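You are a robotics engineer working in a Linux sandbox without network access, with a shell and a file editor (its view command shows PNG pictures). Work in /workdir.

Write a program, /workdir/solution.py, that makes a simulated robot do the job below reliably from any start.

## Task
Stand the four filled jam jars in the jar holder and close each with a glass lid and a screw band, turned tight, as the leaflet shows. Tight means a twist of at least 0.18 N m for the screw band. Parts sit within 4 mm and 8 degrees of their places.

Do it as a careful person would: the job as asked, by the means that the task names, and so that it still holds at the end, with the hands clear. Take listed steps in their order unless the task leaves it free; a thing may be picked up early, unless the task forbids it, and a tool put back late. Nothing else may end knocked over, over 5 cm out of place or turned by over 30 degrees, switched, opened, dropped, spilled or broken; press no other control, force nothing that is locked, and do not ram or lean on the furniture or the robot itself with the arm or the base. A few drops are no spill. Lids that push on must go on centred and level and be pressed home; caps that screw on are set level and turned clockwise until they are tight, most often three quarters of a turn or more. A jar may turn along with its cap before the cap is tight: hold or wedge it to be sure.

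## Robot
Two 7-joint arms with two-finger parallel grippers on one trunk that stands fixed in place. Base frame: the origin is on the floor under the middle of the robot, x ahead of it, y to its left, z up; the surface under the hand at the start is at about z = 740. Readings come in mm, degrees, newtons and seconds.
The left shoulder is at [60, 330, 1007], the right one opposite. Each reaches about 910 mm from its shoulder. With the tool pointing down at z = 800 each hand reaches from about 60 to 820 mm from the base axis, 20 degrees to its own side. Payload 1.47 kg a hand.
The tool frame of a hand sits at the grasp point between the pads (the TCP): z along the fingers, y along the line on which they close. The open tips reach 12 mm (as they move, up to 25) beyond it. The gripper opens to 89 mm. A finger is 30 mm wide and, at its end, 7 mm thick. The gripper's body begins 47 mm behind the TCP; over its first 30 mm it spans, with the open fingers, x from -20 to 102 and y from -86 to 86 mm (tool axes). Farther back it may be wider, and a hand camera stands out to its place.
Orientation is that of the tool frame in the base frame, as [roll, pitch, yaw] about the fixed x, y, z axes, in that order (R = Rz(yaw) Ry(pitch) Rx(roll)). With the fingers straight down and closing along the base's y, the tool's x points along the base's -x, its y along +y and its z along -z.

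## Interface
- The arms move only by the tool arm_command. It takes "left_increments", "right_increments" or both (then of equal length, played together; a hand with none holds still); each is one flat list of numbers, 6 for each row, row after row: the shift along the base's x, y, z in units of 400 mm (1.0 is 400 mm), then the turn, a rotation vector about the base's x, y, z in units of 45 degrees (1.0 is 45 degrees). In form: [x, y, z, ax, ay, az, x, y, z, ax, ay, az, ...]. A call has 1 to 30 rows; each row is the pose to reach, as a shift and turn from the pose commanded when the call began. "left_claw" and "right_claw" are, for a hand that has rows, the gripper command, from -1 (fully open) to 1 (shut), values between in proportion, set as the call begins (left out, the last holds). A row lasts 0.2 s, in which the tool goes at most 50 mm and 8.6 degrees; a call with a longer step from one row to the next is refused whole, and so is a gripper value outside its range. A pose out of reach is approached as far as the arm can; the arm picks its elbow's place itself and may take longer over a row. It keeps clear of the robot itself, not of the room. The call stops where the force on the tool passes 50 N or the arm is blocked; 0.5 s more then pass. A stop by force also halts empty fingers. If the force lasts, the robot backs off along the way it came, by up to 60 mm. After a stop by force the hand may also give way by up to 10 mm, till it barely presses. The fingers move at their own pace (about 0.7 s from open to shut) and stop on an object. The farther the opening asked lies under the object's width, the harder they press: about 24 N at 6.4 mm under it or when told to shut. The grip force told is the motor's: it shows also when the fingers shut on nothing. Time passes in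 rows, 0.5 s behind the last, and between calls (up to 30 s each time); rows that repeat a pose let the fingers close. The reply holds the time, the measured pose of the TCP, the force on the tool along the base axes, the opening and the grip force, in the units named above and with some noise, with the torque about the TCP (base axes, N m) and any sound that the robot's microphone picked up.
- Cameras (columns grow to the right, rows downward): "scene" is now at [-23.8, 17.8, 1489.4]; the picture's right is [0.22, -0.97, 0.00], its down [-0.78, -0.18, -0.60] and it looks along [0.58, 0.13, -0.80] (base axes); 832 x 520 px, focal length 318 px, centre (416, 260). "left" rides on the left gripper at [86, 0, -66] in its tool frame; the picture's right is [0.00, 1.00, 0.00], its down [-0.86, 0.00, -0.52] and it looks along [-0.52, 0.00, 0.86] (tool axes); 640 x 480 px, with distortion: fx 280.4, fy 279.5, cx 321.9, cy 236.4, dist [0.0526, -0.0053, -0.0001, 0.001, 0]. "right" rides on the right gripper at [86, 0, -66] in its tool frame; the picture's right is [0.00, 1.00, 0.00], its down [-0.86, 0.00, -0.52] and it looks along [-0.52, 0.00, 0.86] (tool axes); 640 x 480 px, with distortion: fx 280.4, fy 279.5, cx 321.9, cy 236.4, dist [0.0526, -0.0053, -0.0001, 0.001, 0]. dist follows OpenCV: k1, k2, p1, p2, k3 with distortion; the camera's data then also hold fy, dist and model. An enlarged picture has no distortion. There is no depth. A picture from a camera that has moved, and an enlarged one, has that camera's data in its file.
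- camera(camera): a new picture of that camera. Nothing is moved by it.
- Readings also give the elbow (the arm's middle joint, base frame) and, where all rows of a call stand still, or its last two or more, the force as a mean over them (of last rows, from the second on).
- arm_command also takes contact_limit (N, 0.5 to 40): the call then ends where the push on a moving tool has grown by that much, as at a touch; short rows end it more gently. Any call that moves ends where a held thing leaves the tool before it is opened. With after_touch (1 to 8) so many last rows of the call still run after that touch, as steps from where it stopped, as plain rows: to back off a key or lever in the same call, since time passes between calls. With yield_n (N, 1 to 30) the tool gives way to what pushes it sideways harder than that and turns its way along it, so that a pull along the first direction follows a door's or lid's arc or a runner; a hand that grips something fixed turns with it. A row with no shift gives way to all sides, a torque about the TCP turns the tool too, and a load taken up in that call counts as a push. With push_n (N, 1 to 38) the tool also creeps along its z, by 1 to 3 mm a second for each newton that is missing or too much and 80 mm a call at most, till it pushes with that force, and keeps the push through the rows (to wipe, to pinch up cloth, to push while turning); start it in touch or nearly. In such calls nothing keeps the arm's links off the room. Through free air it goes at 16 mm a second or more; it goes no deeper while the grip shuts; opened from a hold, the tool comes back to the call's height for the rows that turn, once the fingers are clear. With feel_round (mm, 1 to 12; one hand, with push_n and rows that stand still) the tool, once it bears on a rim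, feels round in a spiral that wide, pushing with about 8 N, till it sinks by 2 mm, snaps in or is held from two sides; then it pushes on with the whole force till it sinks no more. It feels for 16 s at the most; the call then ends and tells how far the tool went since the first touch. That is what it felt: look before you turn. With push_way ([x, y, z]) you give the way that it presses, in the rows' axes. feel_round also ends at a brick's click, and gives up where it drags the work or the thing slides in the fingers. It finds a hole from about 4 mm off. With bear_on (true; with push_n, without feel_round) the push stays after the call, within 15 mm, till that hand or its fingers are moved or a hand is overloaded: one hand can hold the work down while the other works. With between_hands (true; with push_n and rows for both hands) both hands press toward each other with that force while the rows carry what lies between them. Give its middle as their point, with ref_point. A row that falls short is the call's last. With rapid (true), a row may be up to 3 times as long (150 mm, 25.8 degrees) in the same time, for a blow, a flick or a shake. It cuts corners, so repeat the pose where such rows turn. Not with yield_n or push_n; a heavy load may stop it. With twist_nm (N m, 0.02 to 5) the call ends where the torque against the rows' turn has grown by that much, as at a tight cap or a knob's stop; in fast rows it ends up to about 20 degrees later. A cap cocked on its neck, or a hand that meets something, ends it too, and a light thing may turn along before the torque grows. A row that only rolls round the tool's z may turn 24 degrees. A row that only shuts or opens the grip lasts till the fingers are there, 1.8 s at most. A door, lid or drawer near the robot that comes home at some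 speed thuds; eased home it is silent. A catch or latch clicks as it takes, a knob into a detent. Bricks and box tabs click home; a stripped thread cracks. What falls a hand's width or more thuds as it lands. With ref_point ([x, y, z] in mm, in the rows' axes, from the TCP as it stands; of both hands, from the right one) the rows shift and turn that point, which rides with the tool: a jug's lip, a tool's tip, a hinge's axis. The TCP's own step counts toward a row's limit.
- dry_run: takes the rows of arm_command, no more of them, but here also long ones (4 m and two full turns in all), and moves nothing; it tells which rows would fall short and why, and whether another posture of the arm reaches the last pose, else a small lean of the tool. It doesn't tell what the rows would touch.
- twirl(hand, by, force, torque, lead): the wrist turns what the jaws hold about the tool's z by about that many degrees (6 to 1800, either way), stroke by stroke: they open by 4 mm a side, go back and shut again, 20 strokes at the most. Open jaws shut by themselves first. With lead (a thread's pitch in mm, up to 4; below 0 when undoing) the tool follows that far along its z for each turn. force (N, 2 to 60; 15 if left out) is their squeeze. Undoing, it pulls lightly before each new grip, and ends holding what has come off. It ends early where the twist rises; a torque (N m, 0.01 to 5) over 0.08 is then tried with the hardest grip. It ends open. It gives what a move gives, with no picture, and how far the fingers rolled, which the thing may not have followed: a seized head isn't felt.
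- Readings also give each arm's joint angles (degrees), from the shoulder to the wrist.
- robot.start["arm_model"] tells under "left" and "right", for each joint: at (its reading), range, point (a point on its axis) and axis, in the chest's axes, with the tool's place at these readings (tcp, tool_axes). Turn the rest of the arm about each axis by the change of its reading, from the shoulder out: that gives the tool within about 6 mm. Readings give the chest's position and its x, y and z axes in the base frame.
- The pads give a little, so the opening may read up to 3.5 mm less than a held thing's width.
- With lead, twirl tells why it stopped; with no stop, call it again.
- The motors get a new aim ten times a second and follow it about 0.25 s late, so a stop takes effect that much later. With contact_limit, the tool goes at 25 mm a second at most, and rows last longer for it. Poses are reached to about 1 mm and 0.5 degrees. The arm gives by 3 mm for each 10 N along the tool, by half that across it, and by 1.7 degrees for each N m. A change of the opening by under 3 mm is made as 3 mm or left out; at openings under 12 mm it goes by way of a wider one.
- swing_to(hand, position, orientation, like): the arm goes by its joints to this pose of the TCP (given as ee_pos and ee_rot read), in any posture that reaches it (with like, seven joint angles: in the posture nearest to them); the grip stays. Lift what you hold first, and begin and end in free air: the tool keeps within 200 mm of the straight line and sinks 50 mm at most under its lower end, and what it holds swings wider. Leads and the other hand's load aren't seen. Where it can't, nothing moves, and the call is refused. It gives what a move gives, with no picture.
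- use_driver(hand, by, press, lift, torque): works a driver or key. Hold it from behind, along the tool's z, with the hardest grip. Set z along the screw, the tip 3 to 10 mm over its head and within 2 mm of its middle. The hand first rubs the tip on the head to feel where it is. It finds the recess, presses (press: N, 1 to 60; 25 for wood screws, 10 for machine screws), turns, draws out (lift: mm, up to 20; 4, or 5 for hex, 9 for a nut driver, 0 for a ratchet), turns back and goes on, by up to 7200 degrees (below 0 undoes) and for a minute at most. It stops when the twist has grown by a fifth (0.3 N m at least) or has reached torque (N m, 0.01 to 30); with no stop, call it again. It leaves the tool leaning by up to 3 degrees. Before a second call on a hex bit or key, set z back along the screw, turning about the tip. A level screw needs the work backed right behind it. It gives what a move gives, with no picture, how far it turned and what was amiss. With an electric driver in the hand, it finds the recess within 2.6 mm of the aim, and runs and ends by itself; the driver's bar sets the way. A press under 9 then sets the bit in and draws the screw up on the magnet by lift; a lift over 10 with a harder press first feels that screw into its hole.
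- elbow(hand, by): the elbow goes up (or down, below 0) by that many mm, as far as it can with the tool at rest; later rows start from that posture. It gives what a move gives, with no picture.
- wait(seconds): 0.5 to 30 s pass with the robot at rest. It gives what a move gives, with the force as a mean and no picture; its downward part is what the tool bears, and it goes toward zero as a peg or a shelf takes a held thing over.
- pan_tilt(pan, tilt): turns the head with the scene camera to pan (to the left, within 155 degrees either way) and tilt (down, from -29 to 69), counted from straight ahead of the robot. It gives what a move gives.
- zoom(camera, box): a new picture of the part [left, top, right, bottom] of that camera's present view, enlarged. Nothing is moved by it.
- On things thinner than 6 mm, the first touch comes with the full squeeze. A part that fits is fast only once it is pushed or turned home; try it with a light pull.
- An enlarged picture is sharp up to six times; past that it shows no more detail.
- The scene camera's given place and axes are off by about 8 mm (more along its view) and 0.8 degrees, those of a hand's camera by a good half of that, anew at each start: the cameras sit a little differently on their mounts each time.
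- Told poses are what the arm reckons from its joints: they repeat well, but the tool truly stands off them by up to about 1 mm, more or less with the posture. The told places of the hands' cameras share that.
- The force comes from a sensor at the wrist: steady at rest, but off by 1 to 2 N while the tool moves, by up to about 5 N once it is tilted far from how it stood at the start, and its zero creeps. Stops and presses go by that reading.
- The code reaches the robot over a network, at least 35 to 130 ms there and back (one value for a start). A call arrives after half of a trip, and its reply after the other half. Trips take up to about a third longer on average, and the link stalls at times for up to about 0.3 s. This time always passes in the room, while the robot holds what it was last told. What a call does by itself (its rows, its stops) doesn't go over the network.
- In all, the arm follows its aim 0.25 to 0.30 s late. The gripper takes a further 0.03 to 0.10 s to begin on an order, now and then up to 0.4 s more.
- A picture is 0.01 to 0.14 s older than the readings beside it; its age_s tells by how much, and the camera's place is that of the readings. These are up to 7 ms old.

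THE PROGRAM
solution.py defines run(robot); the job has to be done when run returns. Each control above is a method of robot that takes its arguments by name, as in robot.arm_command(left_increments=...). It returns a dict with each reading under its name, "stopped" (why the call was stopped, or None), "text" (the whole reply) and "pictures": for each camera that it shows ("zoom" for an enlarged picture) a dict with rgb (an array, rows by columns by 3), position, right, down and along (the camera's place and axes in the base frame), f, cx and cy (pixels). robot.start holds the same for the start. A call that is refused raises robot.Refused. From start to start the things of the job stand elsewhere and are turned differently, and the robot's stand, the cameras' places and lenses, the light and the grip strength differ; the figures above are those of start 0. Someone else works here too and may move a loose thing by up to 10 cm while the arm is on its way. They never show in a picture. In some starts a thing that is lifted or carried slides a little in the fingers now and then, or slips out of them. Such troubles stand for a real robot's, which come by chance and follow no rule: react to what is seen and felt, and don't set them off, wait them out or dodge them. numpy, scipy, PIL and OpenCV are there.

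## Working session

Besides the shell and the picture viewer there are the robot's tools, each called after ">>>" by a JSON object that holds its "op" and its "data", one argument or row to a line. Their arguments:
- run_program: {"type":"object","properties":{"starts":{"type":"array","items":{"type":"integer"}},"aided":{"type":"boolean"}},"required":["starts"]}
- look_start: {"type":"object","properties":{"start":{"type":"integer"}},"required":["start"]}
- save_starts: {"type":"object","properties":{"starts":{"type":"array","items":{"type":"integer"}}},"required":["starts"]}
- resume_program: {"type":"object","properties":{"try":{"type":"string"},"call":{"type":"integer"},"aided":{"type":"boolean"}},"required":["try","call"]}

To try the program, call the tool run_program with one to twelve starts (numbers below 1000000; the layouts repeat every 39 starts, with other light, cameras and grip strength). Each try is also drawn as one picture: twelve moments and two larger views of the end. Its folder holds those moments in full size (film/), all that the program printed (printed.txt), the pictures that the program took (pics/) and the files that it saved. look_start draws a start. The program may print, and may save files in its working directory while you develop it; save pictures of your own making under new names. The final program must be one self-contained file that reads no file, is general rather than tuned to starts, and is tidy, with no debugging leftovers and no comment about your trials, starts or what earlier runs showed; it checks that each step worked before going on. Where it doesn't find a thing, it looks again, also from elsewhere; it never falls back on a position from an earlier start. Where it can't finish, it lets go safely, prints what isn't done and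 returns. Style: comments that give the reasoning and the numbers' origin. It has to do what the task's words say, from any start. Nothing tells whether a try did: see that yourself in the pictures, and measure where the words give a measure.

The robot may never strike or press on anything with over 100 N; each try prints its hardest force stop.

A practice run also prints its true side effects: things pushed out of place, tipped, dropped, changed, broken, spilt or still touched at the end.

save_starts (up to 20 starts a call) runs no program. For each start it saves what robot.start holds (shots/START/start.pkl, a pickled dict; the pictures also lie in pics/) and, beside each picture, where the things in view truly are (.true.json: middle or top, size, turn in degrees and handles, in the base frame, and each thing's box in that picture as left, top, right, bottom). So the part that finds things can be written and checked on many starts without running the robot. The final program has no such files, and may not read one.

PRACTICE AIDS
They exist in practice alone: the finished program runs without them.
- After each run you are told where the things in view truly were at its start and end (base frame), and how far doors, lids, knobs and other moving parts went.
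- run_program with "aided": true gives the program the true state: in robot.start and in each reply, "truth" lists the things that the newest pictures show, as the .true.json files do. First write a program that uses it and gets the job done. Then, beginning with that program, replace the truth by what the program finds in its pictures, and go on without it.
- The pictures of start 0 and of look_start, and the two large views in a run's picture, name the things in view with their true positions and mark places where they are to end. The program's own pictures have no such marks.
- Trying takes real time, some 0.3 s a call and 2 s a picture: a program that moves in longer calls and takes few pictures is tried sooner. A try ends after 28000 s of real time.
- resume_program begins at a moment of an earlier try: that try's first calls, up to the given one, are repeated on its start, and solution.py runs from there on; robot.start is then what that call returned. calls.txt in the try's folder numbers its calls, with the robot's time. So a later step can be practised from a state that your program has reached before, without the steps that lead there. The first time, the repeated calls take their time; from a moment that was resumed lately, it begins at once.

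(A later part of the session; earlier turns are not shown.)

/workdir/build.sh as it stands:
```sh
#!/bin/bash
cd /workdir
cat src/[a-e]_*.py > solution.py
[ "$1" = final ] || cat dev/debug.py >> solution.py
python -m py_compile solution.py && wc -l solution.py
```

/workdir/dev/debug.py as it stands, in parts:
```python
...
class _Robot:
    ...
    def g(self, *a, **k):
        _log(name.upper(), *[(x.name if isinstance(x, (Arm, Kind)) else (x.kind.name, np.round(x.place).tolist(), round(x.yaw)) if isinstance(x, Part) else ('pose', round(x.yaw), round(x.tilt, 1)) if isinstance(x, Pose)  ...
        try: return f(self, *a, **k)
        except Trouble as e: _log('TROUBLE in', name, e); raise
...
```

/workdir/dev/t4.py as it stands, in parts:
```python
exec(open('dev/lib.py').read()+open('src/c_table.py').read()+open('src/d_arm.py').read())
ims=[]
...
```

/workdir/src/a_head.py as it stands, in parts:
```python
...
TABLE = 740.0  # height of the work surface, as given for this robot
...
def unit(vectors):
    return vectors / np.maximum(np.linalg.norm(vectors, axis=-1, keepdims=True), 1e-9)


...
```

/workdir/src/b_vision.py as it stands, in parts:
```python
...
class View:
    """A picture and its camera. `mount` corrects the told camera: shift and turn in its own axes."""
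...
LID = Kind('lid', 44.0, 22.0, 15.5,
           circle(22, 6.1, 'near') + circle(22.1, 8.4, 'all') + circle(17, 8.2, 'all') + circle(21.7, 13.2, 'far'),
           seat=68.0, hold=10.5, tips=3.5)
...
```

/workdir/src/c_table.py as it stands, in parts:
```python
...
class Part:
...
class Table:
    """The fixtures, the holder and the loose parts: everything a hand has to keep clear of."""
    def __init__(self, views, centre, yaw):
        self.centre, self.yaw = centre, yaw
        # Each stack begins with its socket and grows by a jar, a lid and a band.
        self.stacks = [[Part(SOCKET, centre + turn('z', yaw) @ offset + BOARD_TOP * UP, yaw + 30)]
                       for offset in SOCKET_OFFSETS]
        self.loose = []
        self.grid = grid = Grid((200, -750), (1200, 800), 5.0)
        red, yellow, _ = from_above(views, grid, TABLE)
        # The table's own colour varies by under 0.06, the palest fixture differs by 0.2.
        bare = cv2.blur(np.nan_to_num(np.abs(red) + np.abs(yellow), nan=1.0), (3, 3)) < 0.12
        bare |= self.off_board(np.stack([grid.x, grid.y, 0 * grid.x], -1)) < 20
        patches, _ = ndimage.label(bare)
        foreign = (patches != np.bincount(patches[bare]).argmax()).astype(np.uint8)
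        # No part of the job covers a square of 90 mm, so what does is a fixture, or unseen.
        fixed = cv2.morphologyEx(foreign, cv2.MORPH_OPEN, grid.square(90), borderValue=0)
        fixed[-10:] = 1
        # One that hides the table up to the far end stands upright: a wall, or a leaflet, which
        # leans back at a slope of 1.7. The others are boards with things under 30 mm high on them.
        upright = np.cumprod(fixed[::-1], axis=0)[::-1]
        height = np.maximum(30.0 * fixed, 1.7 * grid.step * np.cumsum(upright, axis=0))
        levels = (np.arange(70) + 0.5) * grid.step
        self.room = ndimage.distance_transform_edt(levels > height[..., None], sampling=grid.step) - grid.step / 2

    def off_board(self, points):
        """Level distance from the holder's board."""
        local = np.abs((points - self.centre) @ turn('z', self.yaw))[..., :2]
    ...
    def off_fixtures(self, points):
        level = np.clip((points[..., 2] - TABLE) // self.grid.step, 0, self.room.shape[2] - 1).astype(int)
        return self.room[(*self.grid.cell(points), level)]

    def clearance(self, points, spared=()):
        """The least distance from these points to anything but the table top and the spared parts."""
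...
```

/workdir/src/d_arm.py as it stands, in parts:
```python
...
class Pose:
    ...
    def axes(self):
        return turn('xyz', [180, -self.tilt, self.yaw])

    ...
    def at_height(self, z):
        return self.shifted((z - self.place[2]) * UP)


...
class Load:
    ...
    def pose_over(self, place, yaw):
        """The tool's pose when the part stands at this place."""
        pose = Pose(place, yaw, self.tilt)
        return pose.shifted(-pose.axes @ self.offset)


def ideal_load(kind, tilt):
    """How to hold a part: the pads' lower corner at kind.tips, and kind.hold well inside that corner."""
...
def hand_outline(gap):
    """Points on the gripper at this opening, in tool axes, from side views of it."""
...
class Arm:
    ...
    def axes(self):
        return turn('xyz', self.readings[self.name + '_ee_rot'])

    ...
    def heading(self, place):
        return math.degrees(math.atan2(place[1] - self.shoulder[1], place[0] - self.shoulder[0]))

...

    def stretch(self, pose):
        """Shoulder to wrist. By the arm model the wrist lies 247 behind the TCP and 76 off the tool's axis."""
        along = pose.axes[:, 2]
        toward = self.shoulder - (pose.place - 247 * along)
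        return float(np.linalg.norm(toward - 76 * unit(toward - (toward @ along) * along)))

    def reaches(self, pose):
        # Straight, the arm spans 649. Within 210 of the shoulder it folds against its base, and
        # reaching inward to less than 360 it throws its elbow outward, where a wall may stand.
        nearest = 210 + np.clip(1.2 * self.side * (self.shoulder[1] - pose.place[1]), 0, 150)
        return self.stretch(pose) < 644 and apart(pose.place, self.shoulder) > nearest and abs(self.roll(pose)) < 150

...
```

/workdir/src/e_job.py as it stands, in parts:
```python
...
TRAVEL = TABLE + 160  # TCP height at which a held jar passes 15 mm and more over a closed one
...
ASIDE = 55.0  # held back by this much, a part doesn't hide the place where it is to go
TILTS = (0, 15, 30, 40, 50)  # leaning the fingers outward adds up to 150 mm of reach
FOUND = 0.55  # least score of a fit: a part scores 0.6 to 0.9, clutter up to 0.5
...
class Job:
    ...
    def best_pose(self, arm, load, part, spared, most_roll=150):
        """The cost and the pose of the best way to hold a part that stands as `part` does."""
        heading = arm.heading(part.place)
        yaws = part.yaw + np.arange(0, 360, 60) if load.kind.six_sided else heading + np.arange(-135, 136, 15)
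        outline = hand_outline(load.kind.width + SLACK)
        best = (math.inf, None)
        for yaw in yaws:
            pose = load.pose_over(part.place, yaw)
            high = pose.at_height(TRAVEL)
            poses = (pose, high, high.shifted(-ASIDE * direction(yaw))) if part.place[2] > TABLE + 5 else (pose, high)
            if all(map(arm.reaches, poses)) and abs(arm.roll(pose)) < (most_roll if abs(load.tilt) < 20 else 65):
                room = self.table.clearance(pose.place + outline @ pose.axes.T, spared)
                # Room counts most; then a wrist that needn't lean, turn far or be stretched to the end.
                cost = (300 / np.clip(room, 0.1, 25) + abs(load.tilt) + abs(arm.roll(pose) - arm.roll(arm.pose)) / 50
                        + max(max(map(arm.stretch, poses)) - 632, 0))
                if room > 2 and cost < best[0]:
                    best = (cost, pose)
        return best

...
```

View /workdir/out/g.png

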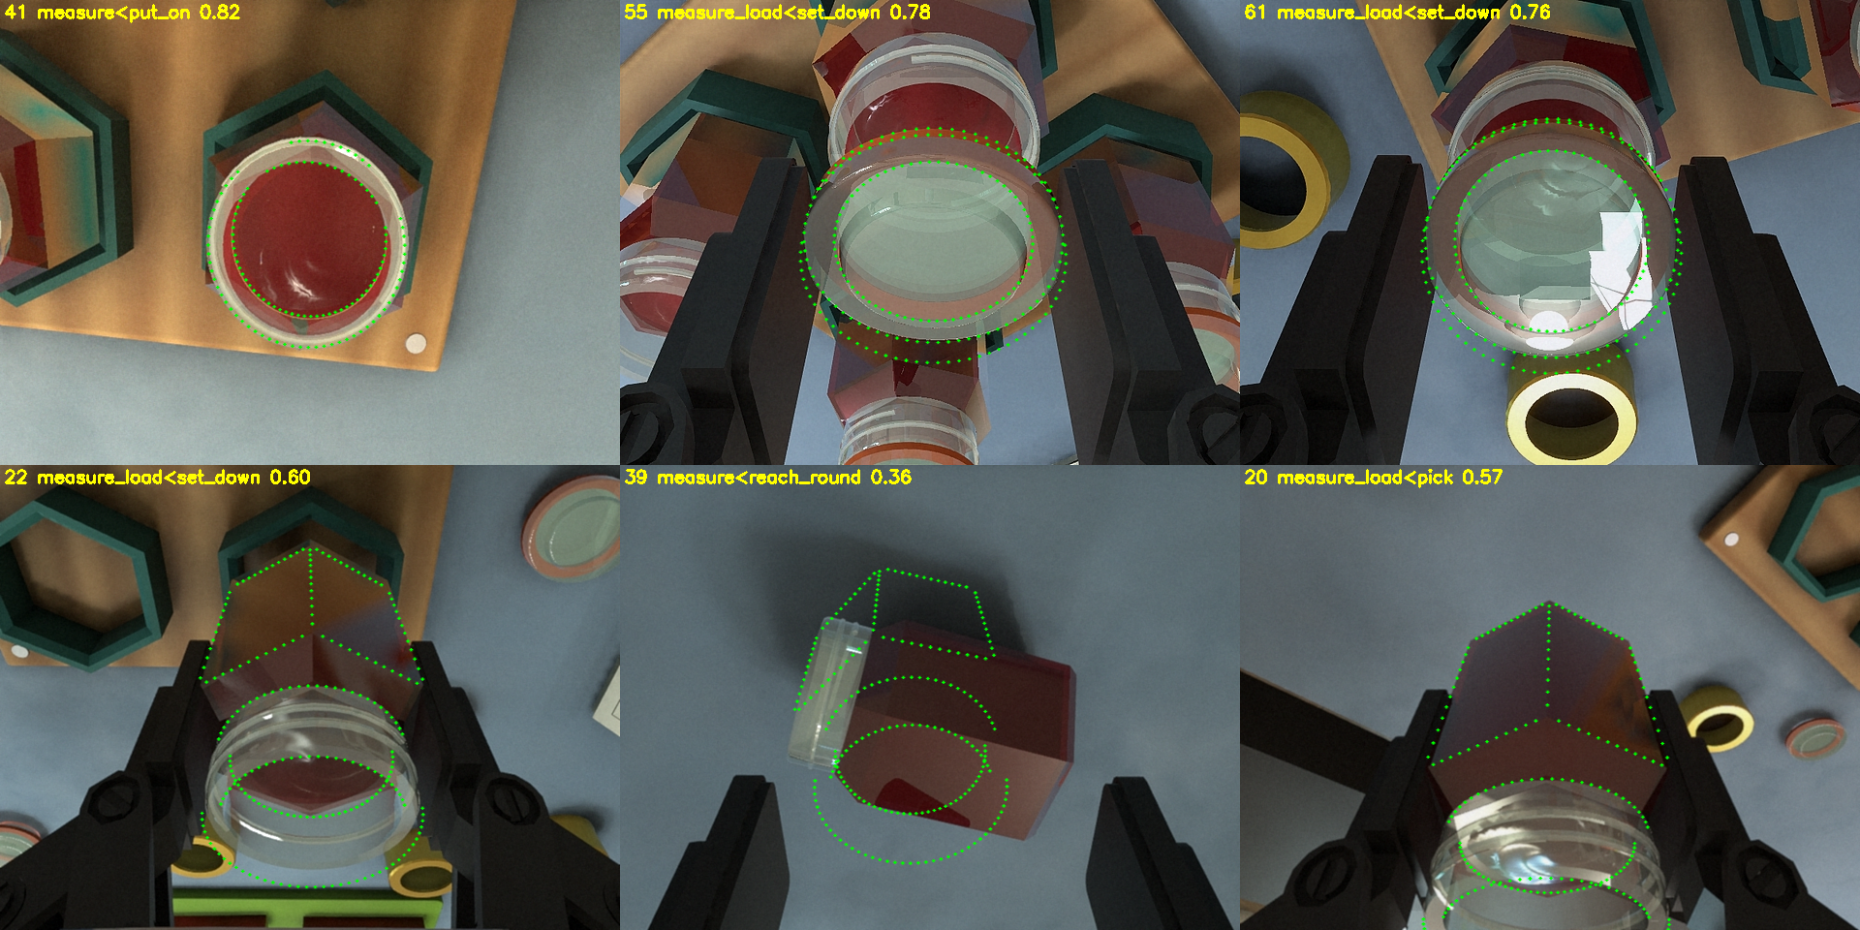

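```bash
cd /workdir && cat > dev/off.py <<'E'
# offline Job from a run's first overview
import pickle,json,glob,re,sys,time,types
exec(''.join(open(f).read() for f in sorted(glob.glob('src/[a-e]_*.py'))))
np.set_printoptions(precision=1,suppress=True,linewidth=200)
def pic(run,n):
    f=glob.glob('runs/%s/pics/%03d_*.json'%(run,n))[0]; j=json.load(open(f)); j['rgb']=cv2.imread(f[:-4]+'png')[:,:,::-1]; return j
def offline(run):
    cal=[l for l in open('runs/%s/log.txt'%run) if ' CAL ' in l][-1]
    c,y,m=re.search(r'CAL (\[.*?\]) (\S+) (\[.*?\])',cal).groups(); c=np.array(eval(c)); m=np.array(eval(m))
    views=[View(pic(run,i),m) for i in (6,7,8,9)]
    job=Job(types.SimpleNamespace(start=pickle.load(open('shots/0/start.pkl','rb')))); job.table=Table(views,c,float(y))
    return job,views
E
cat > dev/t8.py <<'E'
exec(open('dev/off.py').read())
job,views=offline('017_start8'); T=job.table
part=Part(LID,np.array([912,-244,740.])); arm=job.arms[1]
for tilt in (30,40,50,60):
    load=ideal_load(LID,tilt); out=[]
    for d in (-45,-30,-15,0,15,30,45):
        pose=load.pose_over(part.place,arm.heading(part.place)+d); P=pose.place+hand_outline(56)@pose.axes.T
        out.append('%d/%d/%d'%(arm.stretch(pose),arm.stretch(pose.at_height(TRAVEL)),T.off_fixtures(P).min()))
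    print(tilt,out,P[:,2].min())
im=np.clip(T.room[:,:,0]*8,0,255).astype(np.uint8)[::-1,::-1]
im=cv2.resize(im,(832,520),interpolation=cv2.INTER_NEAREST)
cv2.imwrite('out/g.png',np.hstack([views[2].picture['rgb'][:,:,::-1],cv2.cvtColor(im,cv2.COLOR_GRAY2BGR)]))
E
python dev/t8.py
```

```text
30 ['701/705/-2', '682/684/-2', '670/671/-2', '666/667/-2', '670/671/-2', '682/684/-2', '701/705/-2'] 745.1108072510391
40 ['683/681/-2', '659/655/-2', '645/640/-2', '641/635/-2', '645/640/-2', '659/655/-2', '683/681/2'] 744.9248426642013
50 ['669/663/-2', '643/633/-2', '629/616/-2', '626/611/-2', '629/616/-2', '643/633/-2', '669/663/2'] 744.6955849540169
60 ['662/649/-2', '634/617/-2', '622/601/-2', '622/597/-2', '622/601/-2', '634/617/2', '662/649/7'] 744.4300000000001
```

View /workdir/out/g.png

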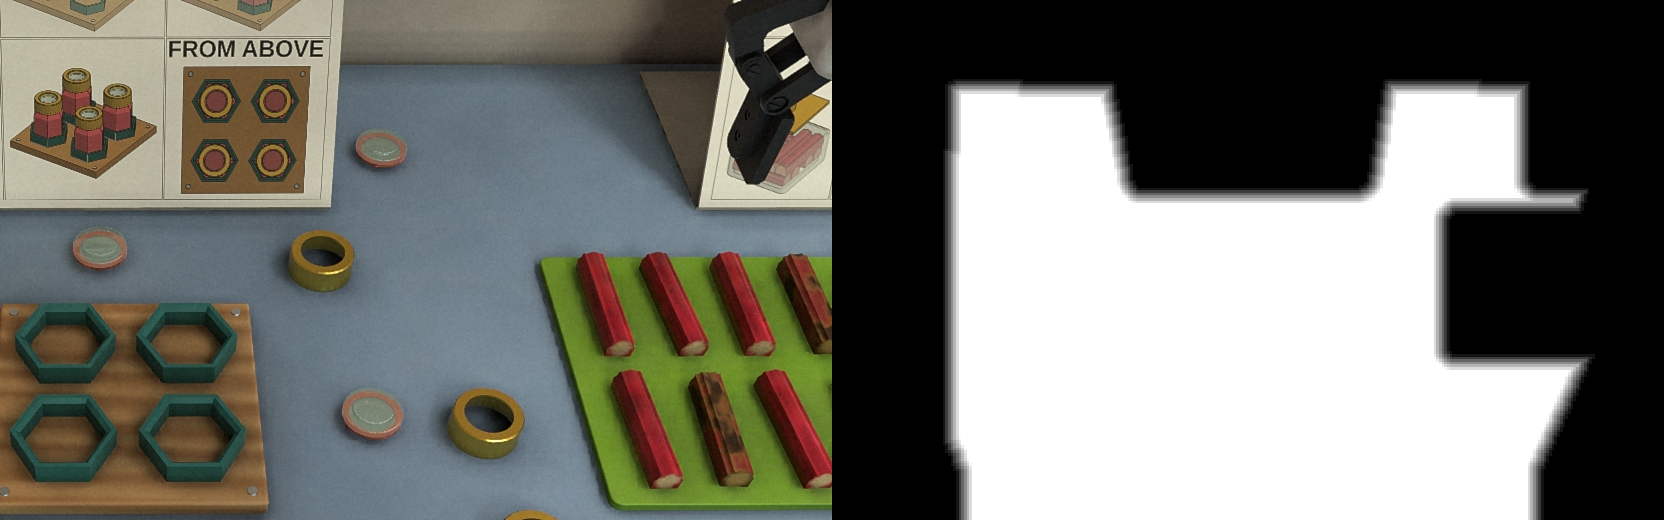

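```bash
cd /workdir && python - <<'E'
s=open('src/c_table.py').read()
old=s[s.index("        upright = np.cumprod"):s.index("        levels = ")]
new='''        upright = np.cumprod(fixed[::-1], axis=0)[::-1]
        # A leaflet's sides run straight back from its foot; the wedge that it hides beside them is bare.
        depth = upright.sum(0).astype(float)
        depth = np.where(depth > ndimage.maximum_filter1d(depth, 21) - 4, depth, ndimage.minimum_filter1d(depth, 21))
        behind_foot = grid.step * (np.arange(1 - len(fixed), 1)[:, None] + depth)
        height = np.maximum(30.0 * (fixed - upright), 1.7 * behind_foot)
'''
s=s.replace(old,new)
open('src/c_table.py','w').write(s)
s=open('src/d_arm.py').read()
old=s[s.index("    def stretch(self, pose):"):s.index("    def reaches(self")]
new='''    def wrist(self, pose):
        """By the arm model it lies 247 behind the TCP and 76 off the tool's axis, toward the shoulder."""
        along = pose.axes[:, 2]
        toward = self.shoulder - pose.place
        return pose.place - 247 * along + 76 * unit(toward - (toward @ along) * along)

    def stretch(self, pose):
        return float(np.linalg.norm(self.wrist(pose) - self.shoulder))

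'''
s=s.replace(old,new)
open('src/d_arm.py','w').write(s)
s=open('src/e_job.py').read()
s=s.replace("""                room = self.table.clearance(pose.place + outline @ pose.axes.T, spared)
""","""                room = min(self.table.clearance(pose.place + outline @ pose.axes.T, spared),
                           self.table.clearance(arm.wrist(pose)) - 60, arm.wrist(pose)[2] - TABLE - 60)
""")
s=s.replace("TILTS = (0, 15, 30, 40, 50)","TILTS = (0, 15, 30, 40, 50, 58)")
open('src/e_job.py','w').write(s)
E
sed -i 's/(30,40,50,60)/(40,50,58)/' dev/t8.py; echo "
for tilt in TILTS: print(tilt,job.best_pose(arm,ideal_load(LID,tilt),part,()))
print(T.grid.y[0,np.flatnonzero(np.diff((T.room[140,:,0]<0)*1))])" >> dev/t8.py; python dev/t8.py; ./build.sh
```

```text
40 ['683/681/-2', '659/655/-2', '645/640/-2', '641/635/-2', '645/640/2', '659/655/2', '683/681/2'] 744.9248426642013
50 ['669/663/-2', '643/633/-2', '629/616/-2', '626/611/-2', '629/616/2', '643/633/7', '669/663/7'] 744.6955849540169
58 ['663/651/-2', '635/620/-2', '623/603/-2', '622/599/-2', '623/603/2', '635/620/7', '663/651/12'] 744.4856498314738
0 (inf, None)
15 (inf, None)
30 (inf, None)
40 (inf, None)
50 (np.float64(103.55004948933244), Pose(place=array([ 906.2, -248.2,  770.2]), yaw=np.float64(35.763854362700194), tilt=50))
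58 (np.float64(103.66801684114508), Pose(place=array([ 905. , -249.1,  768.7]), yaw=np.float64(35.763854362700194), tilt=58))
[-505. -200.  235.  590.]
1102 solution.py
```

```bash
cd /workdir && ls && wc -l src/*.py dev/*.py && cat build.sh && cat src/a_head.py src/b_vision.py
```

```text
__pycache__
build.sh
dev
out
pics
runs
shots
solution.py
src
start0
   55 src/a_head.py
  338 src/b_vision.py
   75 src/c_table.py
  203 src/d_arm.py
  376 src/e_job.py
   53 dev/base0.py
   55 dev/debug.py
   13 dev/e1.py
   40 dev/e2.py
   48 dev/e3.py
   23 dev/e4.py
   28 dev/e5.py
   22 dev/e6.py
   67 dev/e7.py
   18 dev/e8.py
   53 dev/fitholder.py
   23 dev/fk.py
   10 dev/grid.py
    8 dev/info.py
    9 dev/lay.py
   16 dev/lib.py
   18 dev/mont.py
   12 dev/off.py
   29 dev/ortho.py
    7 dev/pics.py
   14 dev/show.py
   14 dev/stat.py
   10 dev/t.py
    8 dev/t1.py
   11 dev/t2.py
   19 dev/t3.py
   15 dev/t4.py
   30 dev/t5.py
   30 dev/t6.py
   13 dev/t7.py
   15 dev/t8.py
   23 dev/tv.py
 1801 total
#!/bin/bash
cd /workdir
cat src/[a-e]_*.py > solution.py
[ "$1" = final ] || cat dev/debug.py >> solution.py
python -m py_compile solution.py && wc -l solution.py
"""Stand four jam jars in their holder, lay a glass lid on each and screw a band down on it.

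The head camera maps the table. Each hand camera is then calibrated on the holder, and every
grasp and every placing is aimed by fitting the part's known edges to a close picture. A part
is measured again while it is held, because it may have slid. All lengths are mm, all angles
degrees, all places in the base frame.
"""
import functools
import itertools
import math
from dataclasses import dataclass, replace

import cv2
import numpy as np
from scipy import ndimage
from scipy.optimize import least_squares, minimize
from scipy.spatial.transform import Rotation

TABLE = 740.0  # height of the work surface, as given for this robot
UP = np.array([0.0, 0.0, 1.0])

# The holder, measured in pictures: a board with four hexagonal sockets whose flats face its x.
BOARD_HALF, BOARD_TOP = 96.0, 14.0
SOCKET_PITCH, SOCKET_OUTER, SOCKET_INNER, SOCKET_WALL = 92.0, 33.0, 27.0, 18.0
SOCKET_OFFSETS = np.array([[x, y, 0] for x in (-0.5, 0.5) for y in (-0.5, 0.5)]) * SOCKET_PITCH


def wrap(angle, period=360.0):
    """The same angle within half a period of zero."""
    return (angle + period / 2) % period - period / 2


def turn(axis, angle):
    return Rotation.from_euler(axis, angle, degrees=True).as_matrix()


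def direction(angle):
    """Level unit vectors at these bearings."""
    a = np.radians(angle)
    return np.stack([np.cos(a), np.sin(a), np.zeros_like(a)], axis=-1)


def unit(vectors):
    return vectors / np.maximum(np.linalg.norm(vectors, axis=-1, keepdims=True), 1e-9)


def bearing_of(axes):
    return math.degrees(math.atan2(axes[1, 0], axes[0, 0]))


def apart(a, b):
    """Level distance of two places."""
    return math.hypot(a[0] - b[0], a[1] - b[1])


# ---------------------------------------------------------------------------------------------
# Pictures
# ---------------------------------------------------------------------------------------------

class View:
    """A picture and its camera. `mount` corrects the told camera: shift and turn in its own axes."""

    def __init__(self, picture, mount=np.zeros(6)):
        self.picture, self.mount = picture, mount
        axes = np.array([picture['right'], picture['down'], picture['along']], float)
        self.origin = np.array(picture['position'], float) + mount[:3] @ axes
        self.axes = Rotation.from_rotvec(mount[3:], degrees=True).as_matrix().T @ axes
        self.height, self.width = picture['rgb'].shape[:2]

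    def project(self, points):
        """Pixel coordinates (array indices) of points; those behind the camera land far outside."""
        pic = self.picture
        local = (np.asarray(points) - self.origin) @ self.axes.T
        depth = np.maximum(local[..., 2], 1e-3)
        x, y = np.clip(local[..., 0] / depth, -2.5, 2.5), np.clip(local[..., 1] / depth, -2.5, 2.5)
        if pic.get('dist') is not None:
            k1, k2, p1, p2, k3 = pic['dist']
            r2 = x * x + y * y
            radial = 1 + r2 * (k1 + r2 * (k2 + r2 * k3))
            x, y = (x * radial + 2 * p1 * x * y + p2 * (r2 + 2 * x * x),
                    y * radial + 2 * p2 * x * y + p1 * (r2 + 2 * y * y))
        return np.stack([pic['cx'] + pic['f'] * x, pic['cy'] + pic.get('fy', pic['f']) * y], -1) - 0.5

    def scale(self, points):
        """Pixels per mm at these points."""
        return self.picture['f'] / np.maximum((np.asarray(points) - self.origin) @ self.axes[2], 1.0)

    def inside(self, pixels, border=0):
        return ((pixels >= border) & (pixels <= np.array([self.width, self.height]) - 1 - border)).all(-1)

    def tones(self, blur=0.0):
        """Log colours: their differences don't depend on exposure. The offset quiets dark grain."""
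        tones = np.log(self.picture['rgb'].astype(np.float32) + 12)
        return cv2.GaussianBlur(tones, (0, 0), blur) if blur else tones


class Grid:
    """A rectangle of the table in square cells, indexed [x, y]."""

    def __init__(self, low, high, step):
        self.low, self.step = np.array(low[:2], float), step
        self.x, self.y = np.meshgrid(np.arange(low[0], high[0], step), np.arange(low[1], high[1], step),
                                     indexing='ij')

    def cell(self, points):
        index = np.rint((np.asarray(points)[..., :2] - self.low) / self.step).astype(int)
        return (np.clip(index[..., 0], 0, self.x.shape[0] - 1), np.clip(index[..., 1], 0, self.x.shape[1] - 1))

    def square(self, side):
        return np.ones((int(side / self.step) | 1,) * 2, np.uint8)


WORKSPACE = Grid((200, -560), (1000, 620), 2.5)


def from_above(views, grid, z):
    """The views laid onto the level plane at height z, as colours relative to the bare table.

    Returns redness (log R/G), yellowness (log G/B) and brightness; NaN where no view reaches.
    The table fills most of every view, so the median is its colour whatever the light.
    """
    points = np.stack([grid.x, grid.y, np.full_like(grid.x, z)], -1)
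    total, count = np.zeros(points.shape, np.float32), np.zeros(grid.x.shape, np.float32)
    for view in views:
        pixels = view.project(points).astype(np.float32)
        seen = view.inside(pixels, 1)
        if seen.any():
            blur = 0.3 * grid.step * np.median(view.scale(points[seen]))
            total[seen] += cv2.remap(view.tones(blur), pixels, None, cv2.INTER_LINEAR)[seen]
            count += seen
    tones = total / np.where(count > 0, count, np.nan)[..., None]
    planes = np.stack([tones[..., 0] - tones[..., 1], tones[..., 1] - tones[..., 2], tones.mean(-1)])
    if not count.any():
        return planes
    return planes - np.nanmedian(planes, axis=(1, 2))[:, None, None]


def around(plane, grid, radius):
    """For every cell, the plane's values at 16 points on a circle about it."""
    shifts = direction(np.arange(16) * 22.5) * radius / grid.step
    return np.stack([cv2.warpAffine(plane, np.float32([[1, 0, -s[1]], [0, 1, -s[0]]]), plane.shape[::-1],
                                    borderValue=np.nan) for s in shifts])


def most(stack):
    """The value that two thirds of the circle reach: glints and neighbours may spoil the rest."""
    return np.partition(np.nan_to_num(stack, nan=-1.0), 5, axis=0)[5]


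def likeness(kind, views, grid):
    """How much each cell looks like the middle of a part of this kind; about 1 at a plain one."""
    if kind is JAR:  # red in every slice up to the jam's surface, and bare table round about
        slices = []
        for z in (10, 28, 46, 61):
            red, yellow, _ = from_above(views, grid, TABLE + z)
            jam = np.clip((red - np.maximum(yellow - 0.3, 0)) / 0.45, 0, 1)
            slices.append(np.nan_to_num(around(jam, grid, 14)).mean(0))
        crowded = -most(-around(np.abs(red) + np.abs(yellow), grid, 50))
        # From steeply above the sides mirror the table, so the jam itself counts most.
        return np.average(slices, 0, (1, 1, 2, 3)) * (crowded < 0.6)
    if kind is LID:  # an orange ring round a pale middle
        red, yellow, bright = from_above(views, grid, TABLE + 8)
        ring = around(red - np.maximum(yellow - 0.55, 0), grid, 19.7)
        contrast = most(ring - np.maximum(around(red, grid, 11), around(red, grid, 31)))
        return contrast / 0.3 * (most(around(bright, grid, 7)) > -0.55)
    # A band: a golden ring round a hole, with a plain table beyond its wall.
    red, yellow, bright = from_above(views, grid, TABLE + 20)
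    gold = yellow - 3 * np.maximum(-red, 0) - np.maximum(red - 0.7, 0)
    outside = most(around(gold, grid, 21.5) - np.fmax(around(gold, grid, 34), 0))
    hole = most(around(bright, grid, 21.5) - around(bright, grid, 9))
    return np.minimum(outside / 0.6, hole / 0.3)


def spot(kind, views, grid):
    """Places that look like a part of this kind, with their likeness, the best first."""
    score = cv2.blur(likeness(kind, views, grid).astype(np.float32), (3, 3) if kind is JAR else (1, 1))
    peaks = np.argwhere((score > 0.55) & (score == cv2.dilate(score, grid.square(50))))
    found = []
    for i, j in sorted(peaks.tolist(), key=lambda p: -score[p[0], p[1]]):
        place = np.array([grid.x[i, j], grid.y[i, j], TABLE])
        if all(apart(place, other) > 40 for other, _ in found):
            found.append((place, float(score[i, j])))
    return found


def spot_holder(views, grid):
    """Middle and yaw of the four teal sockets, or None."""
    red, yellow, _ = from_above(views, grid, TABLE + BOARD_TOP + SOCKET_WALL / 2)
    teal = np.nan_to_num(np.clip(-red / 0.4, 0, 1) * (yellow < 0.9)).astype(np.float32)
    patch = Grid((-110, -110), (110 + grid.step, 110 + grid.step), grid.step)
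    cells = np.stack([patch.x, patch.y, np.zeros_like(patch.x)], -1)
    best = (0.45, None)  # the least correlation that counts
    for yaw in range(-90, 90, 3):  # the pattern repeats after half a turn
        local = (cells @ turn('z', yaw))[:, :, None] - SOCKET_OFFSETS
        apothem = (local @ direction(np.arange(6) * 60.0).T).max(-1).min(-1)
        walls = np.exp(-((apothem - (SOCKET_INNER + SOCKET_OUTER) / 2) / 6) ** 2).astype(np.float32)
        match = cv2.matchTemplate(teal + 0.02 * (np.indices(teal.shape).sum(0) % 2).astype(np.float32),
                                  walls, cv2.TM_CCOEFF_NORMED)
        i, j = np.unravel_index(match.argmax(), match.shape)
        if match[i, j] > best[0]:
            best = (match[i, j], (np.array([grid.x[i, j] + 110, grid.y[i, j] + 110, TABLE]), float(yaw)))
    return best[1]


# ---------------------------------------------------------------------------------------------
# Fitting known edges to pictures
# ---------------------------------------------------------------------------------------------

RUN = 6  # edge points come in runs of this many, each along about 12 mm of one edge


@dataclass
class Edges:
    """Points on a thing's edges, in its own frame (origin under its middle, z up).

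    A point can be seen where one of its two `faces` (normals) looks toward the camera.
    """
    points: np.ndarray
    tangents: np.ndarray
    faces: np.ndarray

    def __add__(self, other):
        return Edges(np.vstack([self.points, other.points]), np.vstack([self.tangents, other.tangents]),
                     np.vstack([self.faces, other.faces]))

    def above(self, z):
        keep = np.repeat(self.points[:, 2].reshape(-1, RUN).mean(1) > z, RUN)
        return Edges(self.points[keep], self.tangents[keep], self.faces[keep])

    def placed(self, origin, axes):
        return Edges(self.points @ axes.T + origin, self.tangents @ axes.T, self.faces @ axes.T)


def rim(points, bearings, z, side):
    """A level edge; side says where it shows: 'near' to or 'far' from the camera, or 'all' round."""
    out = direction(bearings)
    normal = {'near': out, 'far': -out, 'all': 0 * out + UP}[side]
    return Edges(points + z * UP, direction(bearings + 90), np.stack([normal, normal], 1))


def circle(radius, z, side):
    bearings = (np.arange(12 * RUN) + 0.5) * 30 / RUN
    return rim(radius * direction(bearings), bearings, z, side)


def hexagon(apothem, z, side):
    """With a corner toward x. The corners themselves are left out."""
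    bearings = np.repeat(30 + np.arange(6) * 60.0, 2 * RUN)
    offsets = np.tile(np.linspace(-0.48, 0.48, 2 * RUN), 6)[:, None]
    return rim(apothem * (direction(bearings) + offsets * direction(bearings + 90)), bearings, z, side)


def upright_edges(radius, low, high):
    """The six standing edges of a hexagonal body with a corner toward x."""
    bearings = np.repeat(np.arange(6) * 60.0, 2 * RUN)
    points = radius * direction(bearings) + np.tile(np.linspace(low, high, 2 * RUN), 6)[:, None] * UP
    return Edges(points, 0 * points + UP, np.stack([direction(bearings - 30), direction(bearings + 30)], 1))


class Contrast:
    """Scores from 0 to 1 how well a picture, blurred by `blur` mm near a point, bears out a thing's edges.

    The step in colour across the edge is averaged over each run, where grain and clutter cancel
    out. A run counts half at a step of `half`, and never over 1, so glints can't outvote the rest.
    """

    def __init__(self, view, kind, near, blur, half):
        self.view, self.edges, self.half = view, kind.edges, half
        sigma = max(blur * float(view.scale(near)), 0.8)
        self.blur = sigma / float(view.scale(near))
        tones = view.tones(sigma) * sigma * math.sqrt(2 * math.pi)  # slopes then read as the height of the step
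        if kind.by_hue:
            tones = tones - tones[..., 1:2]
        self.slopes = np.gradient(tones, axis=1), np.gradient(tones, axis=0)

    def __call__(self, origins, axes):
        """For a stack of poses."""
        edges, back = self.edges, np.swapaxes(axes, 1, 2)
        sight = unit((self.view.origin - origins)[:, None] @ axes - edges.points[RUN // 2::RUN])
        facing = (edges.faces[RUN // 2::RUN] * sight[:, :, None]).sum(-1).max(-1)
        weights = np.clip(facing / 0.1, 0, 1)
        runs = weights.any(0)
        points, tangents = edges.points[np.repeat(runs, RUN)], edges.tangents[np.repeat(runs, RUN)]
        pixels = self.view.project(points @ back + origins[:, None])
        along = unit(self.view.project((points + 0.2 * tangents) @ back + origins[:, None]) - pixels)
        right, down = (cv2.remap(slope, pixels.astype(np.float32), None, cv2.INTER_LINEAR) for slope in self.slopes)
        across = right * along[..., 1:] - down * along[..., :1]
        steps = np.linalg.norm(across.reshape(len(origins), -1, RUN, 3).mean(2), axis=-1)
        return (weights[:, runs] * steps / (steps + self.half)).sum(1) / weights.sum(1)


def climb(score, start, spread, stride):
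    """The top of the hill of score(stack of numbers) that `start` stands on.

    Each number is held lightly to within `spread` of where it began; `stride` is the hill's width.
    """
    free = np.flatnonzero(spread)
    strides = np.eye(len(start))[free] * stride
    probes = 0.2 * np.vstack([np.zeros(len(free)), np.eye(len(free)), -np.eye(len(free))])

    def loss(steps):
        shifts = (steps + probes) @ strides
        values = 0.005 * ((shifts[:, free] / spread[free]) ** 2).sum(1) - score(start + shifts)
        return values[0], (values[1:1 + len(free)] - values[1 + len(free):]) / 0.4

    return start + minimize(loss, np.zeros(len(free)), jac=True, method='L-BFGS-B',
                            options={'maxfun': 30, 'ftol': 1e-5}).x @ strides


def locate(view, kind, origin, axes, search, spread):
    """Finds a thing near a given pose. Returns its origin, its axes and its score.

    The six numbers are shifts along and turns about the thing's own axes. A raster of half-width
    `search` is tried first; the best few are then refined, each number by about `spread`.
    """
    def poses(numbers):
        return origin + numbers[..., :3] @ axes.T, axes @ turn('xyz', numbers[..., 3:])

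    size = np.linalg.norm(kind.edges.points[:, :2], axis=1).mean()
    # From a blur of 3 % of the thing's radius down to the sharpness of a close picture.
    coarse, middle, fine = (Contrast(view, kind, origin, blur, half)
                            for blur, half in zip(np.geomspace(size / 30, 0.35, 3), (0.12, 0.2, 0.3)))
    lever = np.array([1, 1, 1, *[57.3 / np.linalg.norm(kind.edges.points, axis=1).mean()] * 3])  # degrees to a mm
    steps = 2.2 * coarse.blur * lever
    counts = np.ceil(np.array(search) / steps)
    trials = steps * np.array(list(itertools.product(*(np.arange(-n, n + 1) for n in counts))))
    scores = np.concatenate([coarse(*poses(batch)) for batch in np.array_split(trials, len(trials) // 500 + 1)])
    rivals = []
    for _ in range(4):  # neighbouring edges of one part can mimic each other
        numbers = trials[scores.argmax()]
        scores[(np.abs(trials - numbers) <= 1.1 * steps).all(1)] = -1
        for contrast in (coarse, middle, fine):
            numbers = climb(lambda stack: contrast(*poses(stack)), numbers, np.array(spread), contrast.blur * lever)
        rivals.append(numbers)
    scores = Contrast(view, kind, origin, fine.blur, 0.1)(*poses(np.array(rivals)))
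    return *poses(rivals[scores.argmax()]), float(scores.max())


@dataclass(frozen=True, eq=False)
class Kind:
    """What is known of one kind of part, from side views of it."""
    name: str
    width: float  # between the pads
    radius: float
    height: float
    edges: Edges
    six_sided: bool = False
    by_hue: bool = False  # its edges part two hues, so mere shading is to be ignored
    seat: float = 0.0  # of its foot above the foot of the part that it goes on
    hold: float = 0.0  # height of the point that belongs between the pads
    tips: float = 0.0  # height down to which the fingertips go


# A socket's wall: its outline against the board, and its floor's far edge.
SOCKET = Kind('socket', 2 * SOCKET_OUTER, 38.0, SOCKET_WALL,
              hexagon(SOCKET_OUTER, 0, 'near') + hexagon(SOCKET_OUTER, SOCKET_WALL, 'far') + hexagon(SOCKET_INNER, 0, 'far'),
              six_sided=True, by_hue=True)
# The jar is a hexagonal body up to 52 with a round glass neck. The tips stay above the socket's wall.
JAR = Kind('jar', 52.0, 30.0, 74.0,
           circle(21.5, 74.3, 'far') + circle(18.3, 74.3, 'near') + circle(18.3, 60.3, 'far') + circle(21.5, 59.3, 'near')
           + hexagon(26, 52, 'near') + hexagon(26, 2.5, 'near') + upright_edges(30, 6, 49), six_sided=True, seat=0.0, hold=42.0, tips=26.0)
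# The lid is a glass plug 6 high, a rubber ring on it and a glass disc on top. The tips stay above the jar's thread.
LID = Kind('lid', 44.0, 22.0, 15.5,
           circle(22, 6.1, 'near') + circle(22.1, 8.4, 'all') + circle(17, 8.2, 'all') + circle(21.7, 13.2, 'far'),
           seat=68.0, hold=10.5, tips=3.5)
# The band is a thin tube with a flange round the hole in its top. Before it is turned it rests on the thread.
BAND = Kind('band', 51.5, 26.0, 20.5, circle(18, 20.1, 'all') + circle(24.9, 20.1, 'all') + circle(25.7, -1, 'near'),
            seat=-1.0, hold=13.0, tips=4.0)
KINDS = (JAR, LID, BAND)

HOLDER = replace(SOCKET, name='holder', edges=functools.reduce(
    Edges.__add__, (SOCKET.edges.placed(offset + BOARD_TOP * UP, turn('z', 30)) for offset in SOCKET_OFFSETS)))


def sight_holder(view, centre, yaw):
    """Where points of the holder are in this view; None if it isn't within a few mm of the given pose."""
    origin, axes, score = locate(view, HOLDER, centre, turn('z', yaw), (14, 14, 14, 0, 0, 2), (12, 12, 15, 2, 2, 2))
    return view.project(HOLDER.edges.points[::2 * RUN] @ axes.T + origin) if score > 0.55 else None


def fit_mount(views, sightings, centre, yaw, spread):
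    """The holder's x, y and yaw and the camera's mount that explain the sightings, and the miss that remains.

    Each of the nine numbers may be off by its `spread`.
    """
    def residuals(change):
        points = HOLDER.edges.points[::2 * RUN] @ turn('z', yaw + change[2]).T + centre + [*change[:2], 0]
        misses = [(View(view.picture, change[3:]).project(points) - pixels) / view.scale(points)[:, None]
                  for view, pixels in zip(views, sightings)]
        return np.r_[np.ravel(misses), change / spread]

    fit = least_squares(residuals, np.zeros(9), x_scale=spread)
    return centre + [*fit.x[:2], 0], yaw + fit.x[2], fit.x[3:], math.sqrt(np.mean(fit.fun[:-9] ** 2))
```

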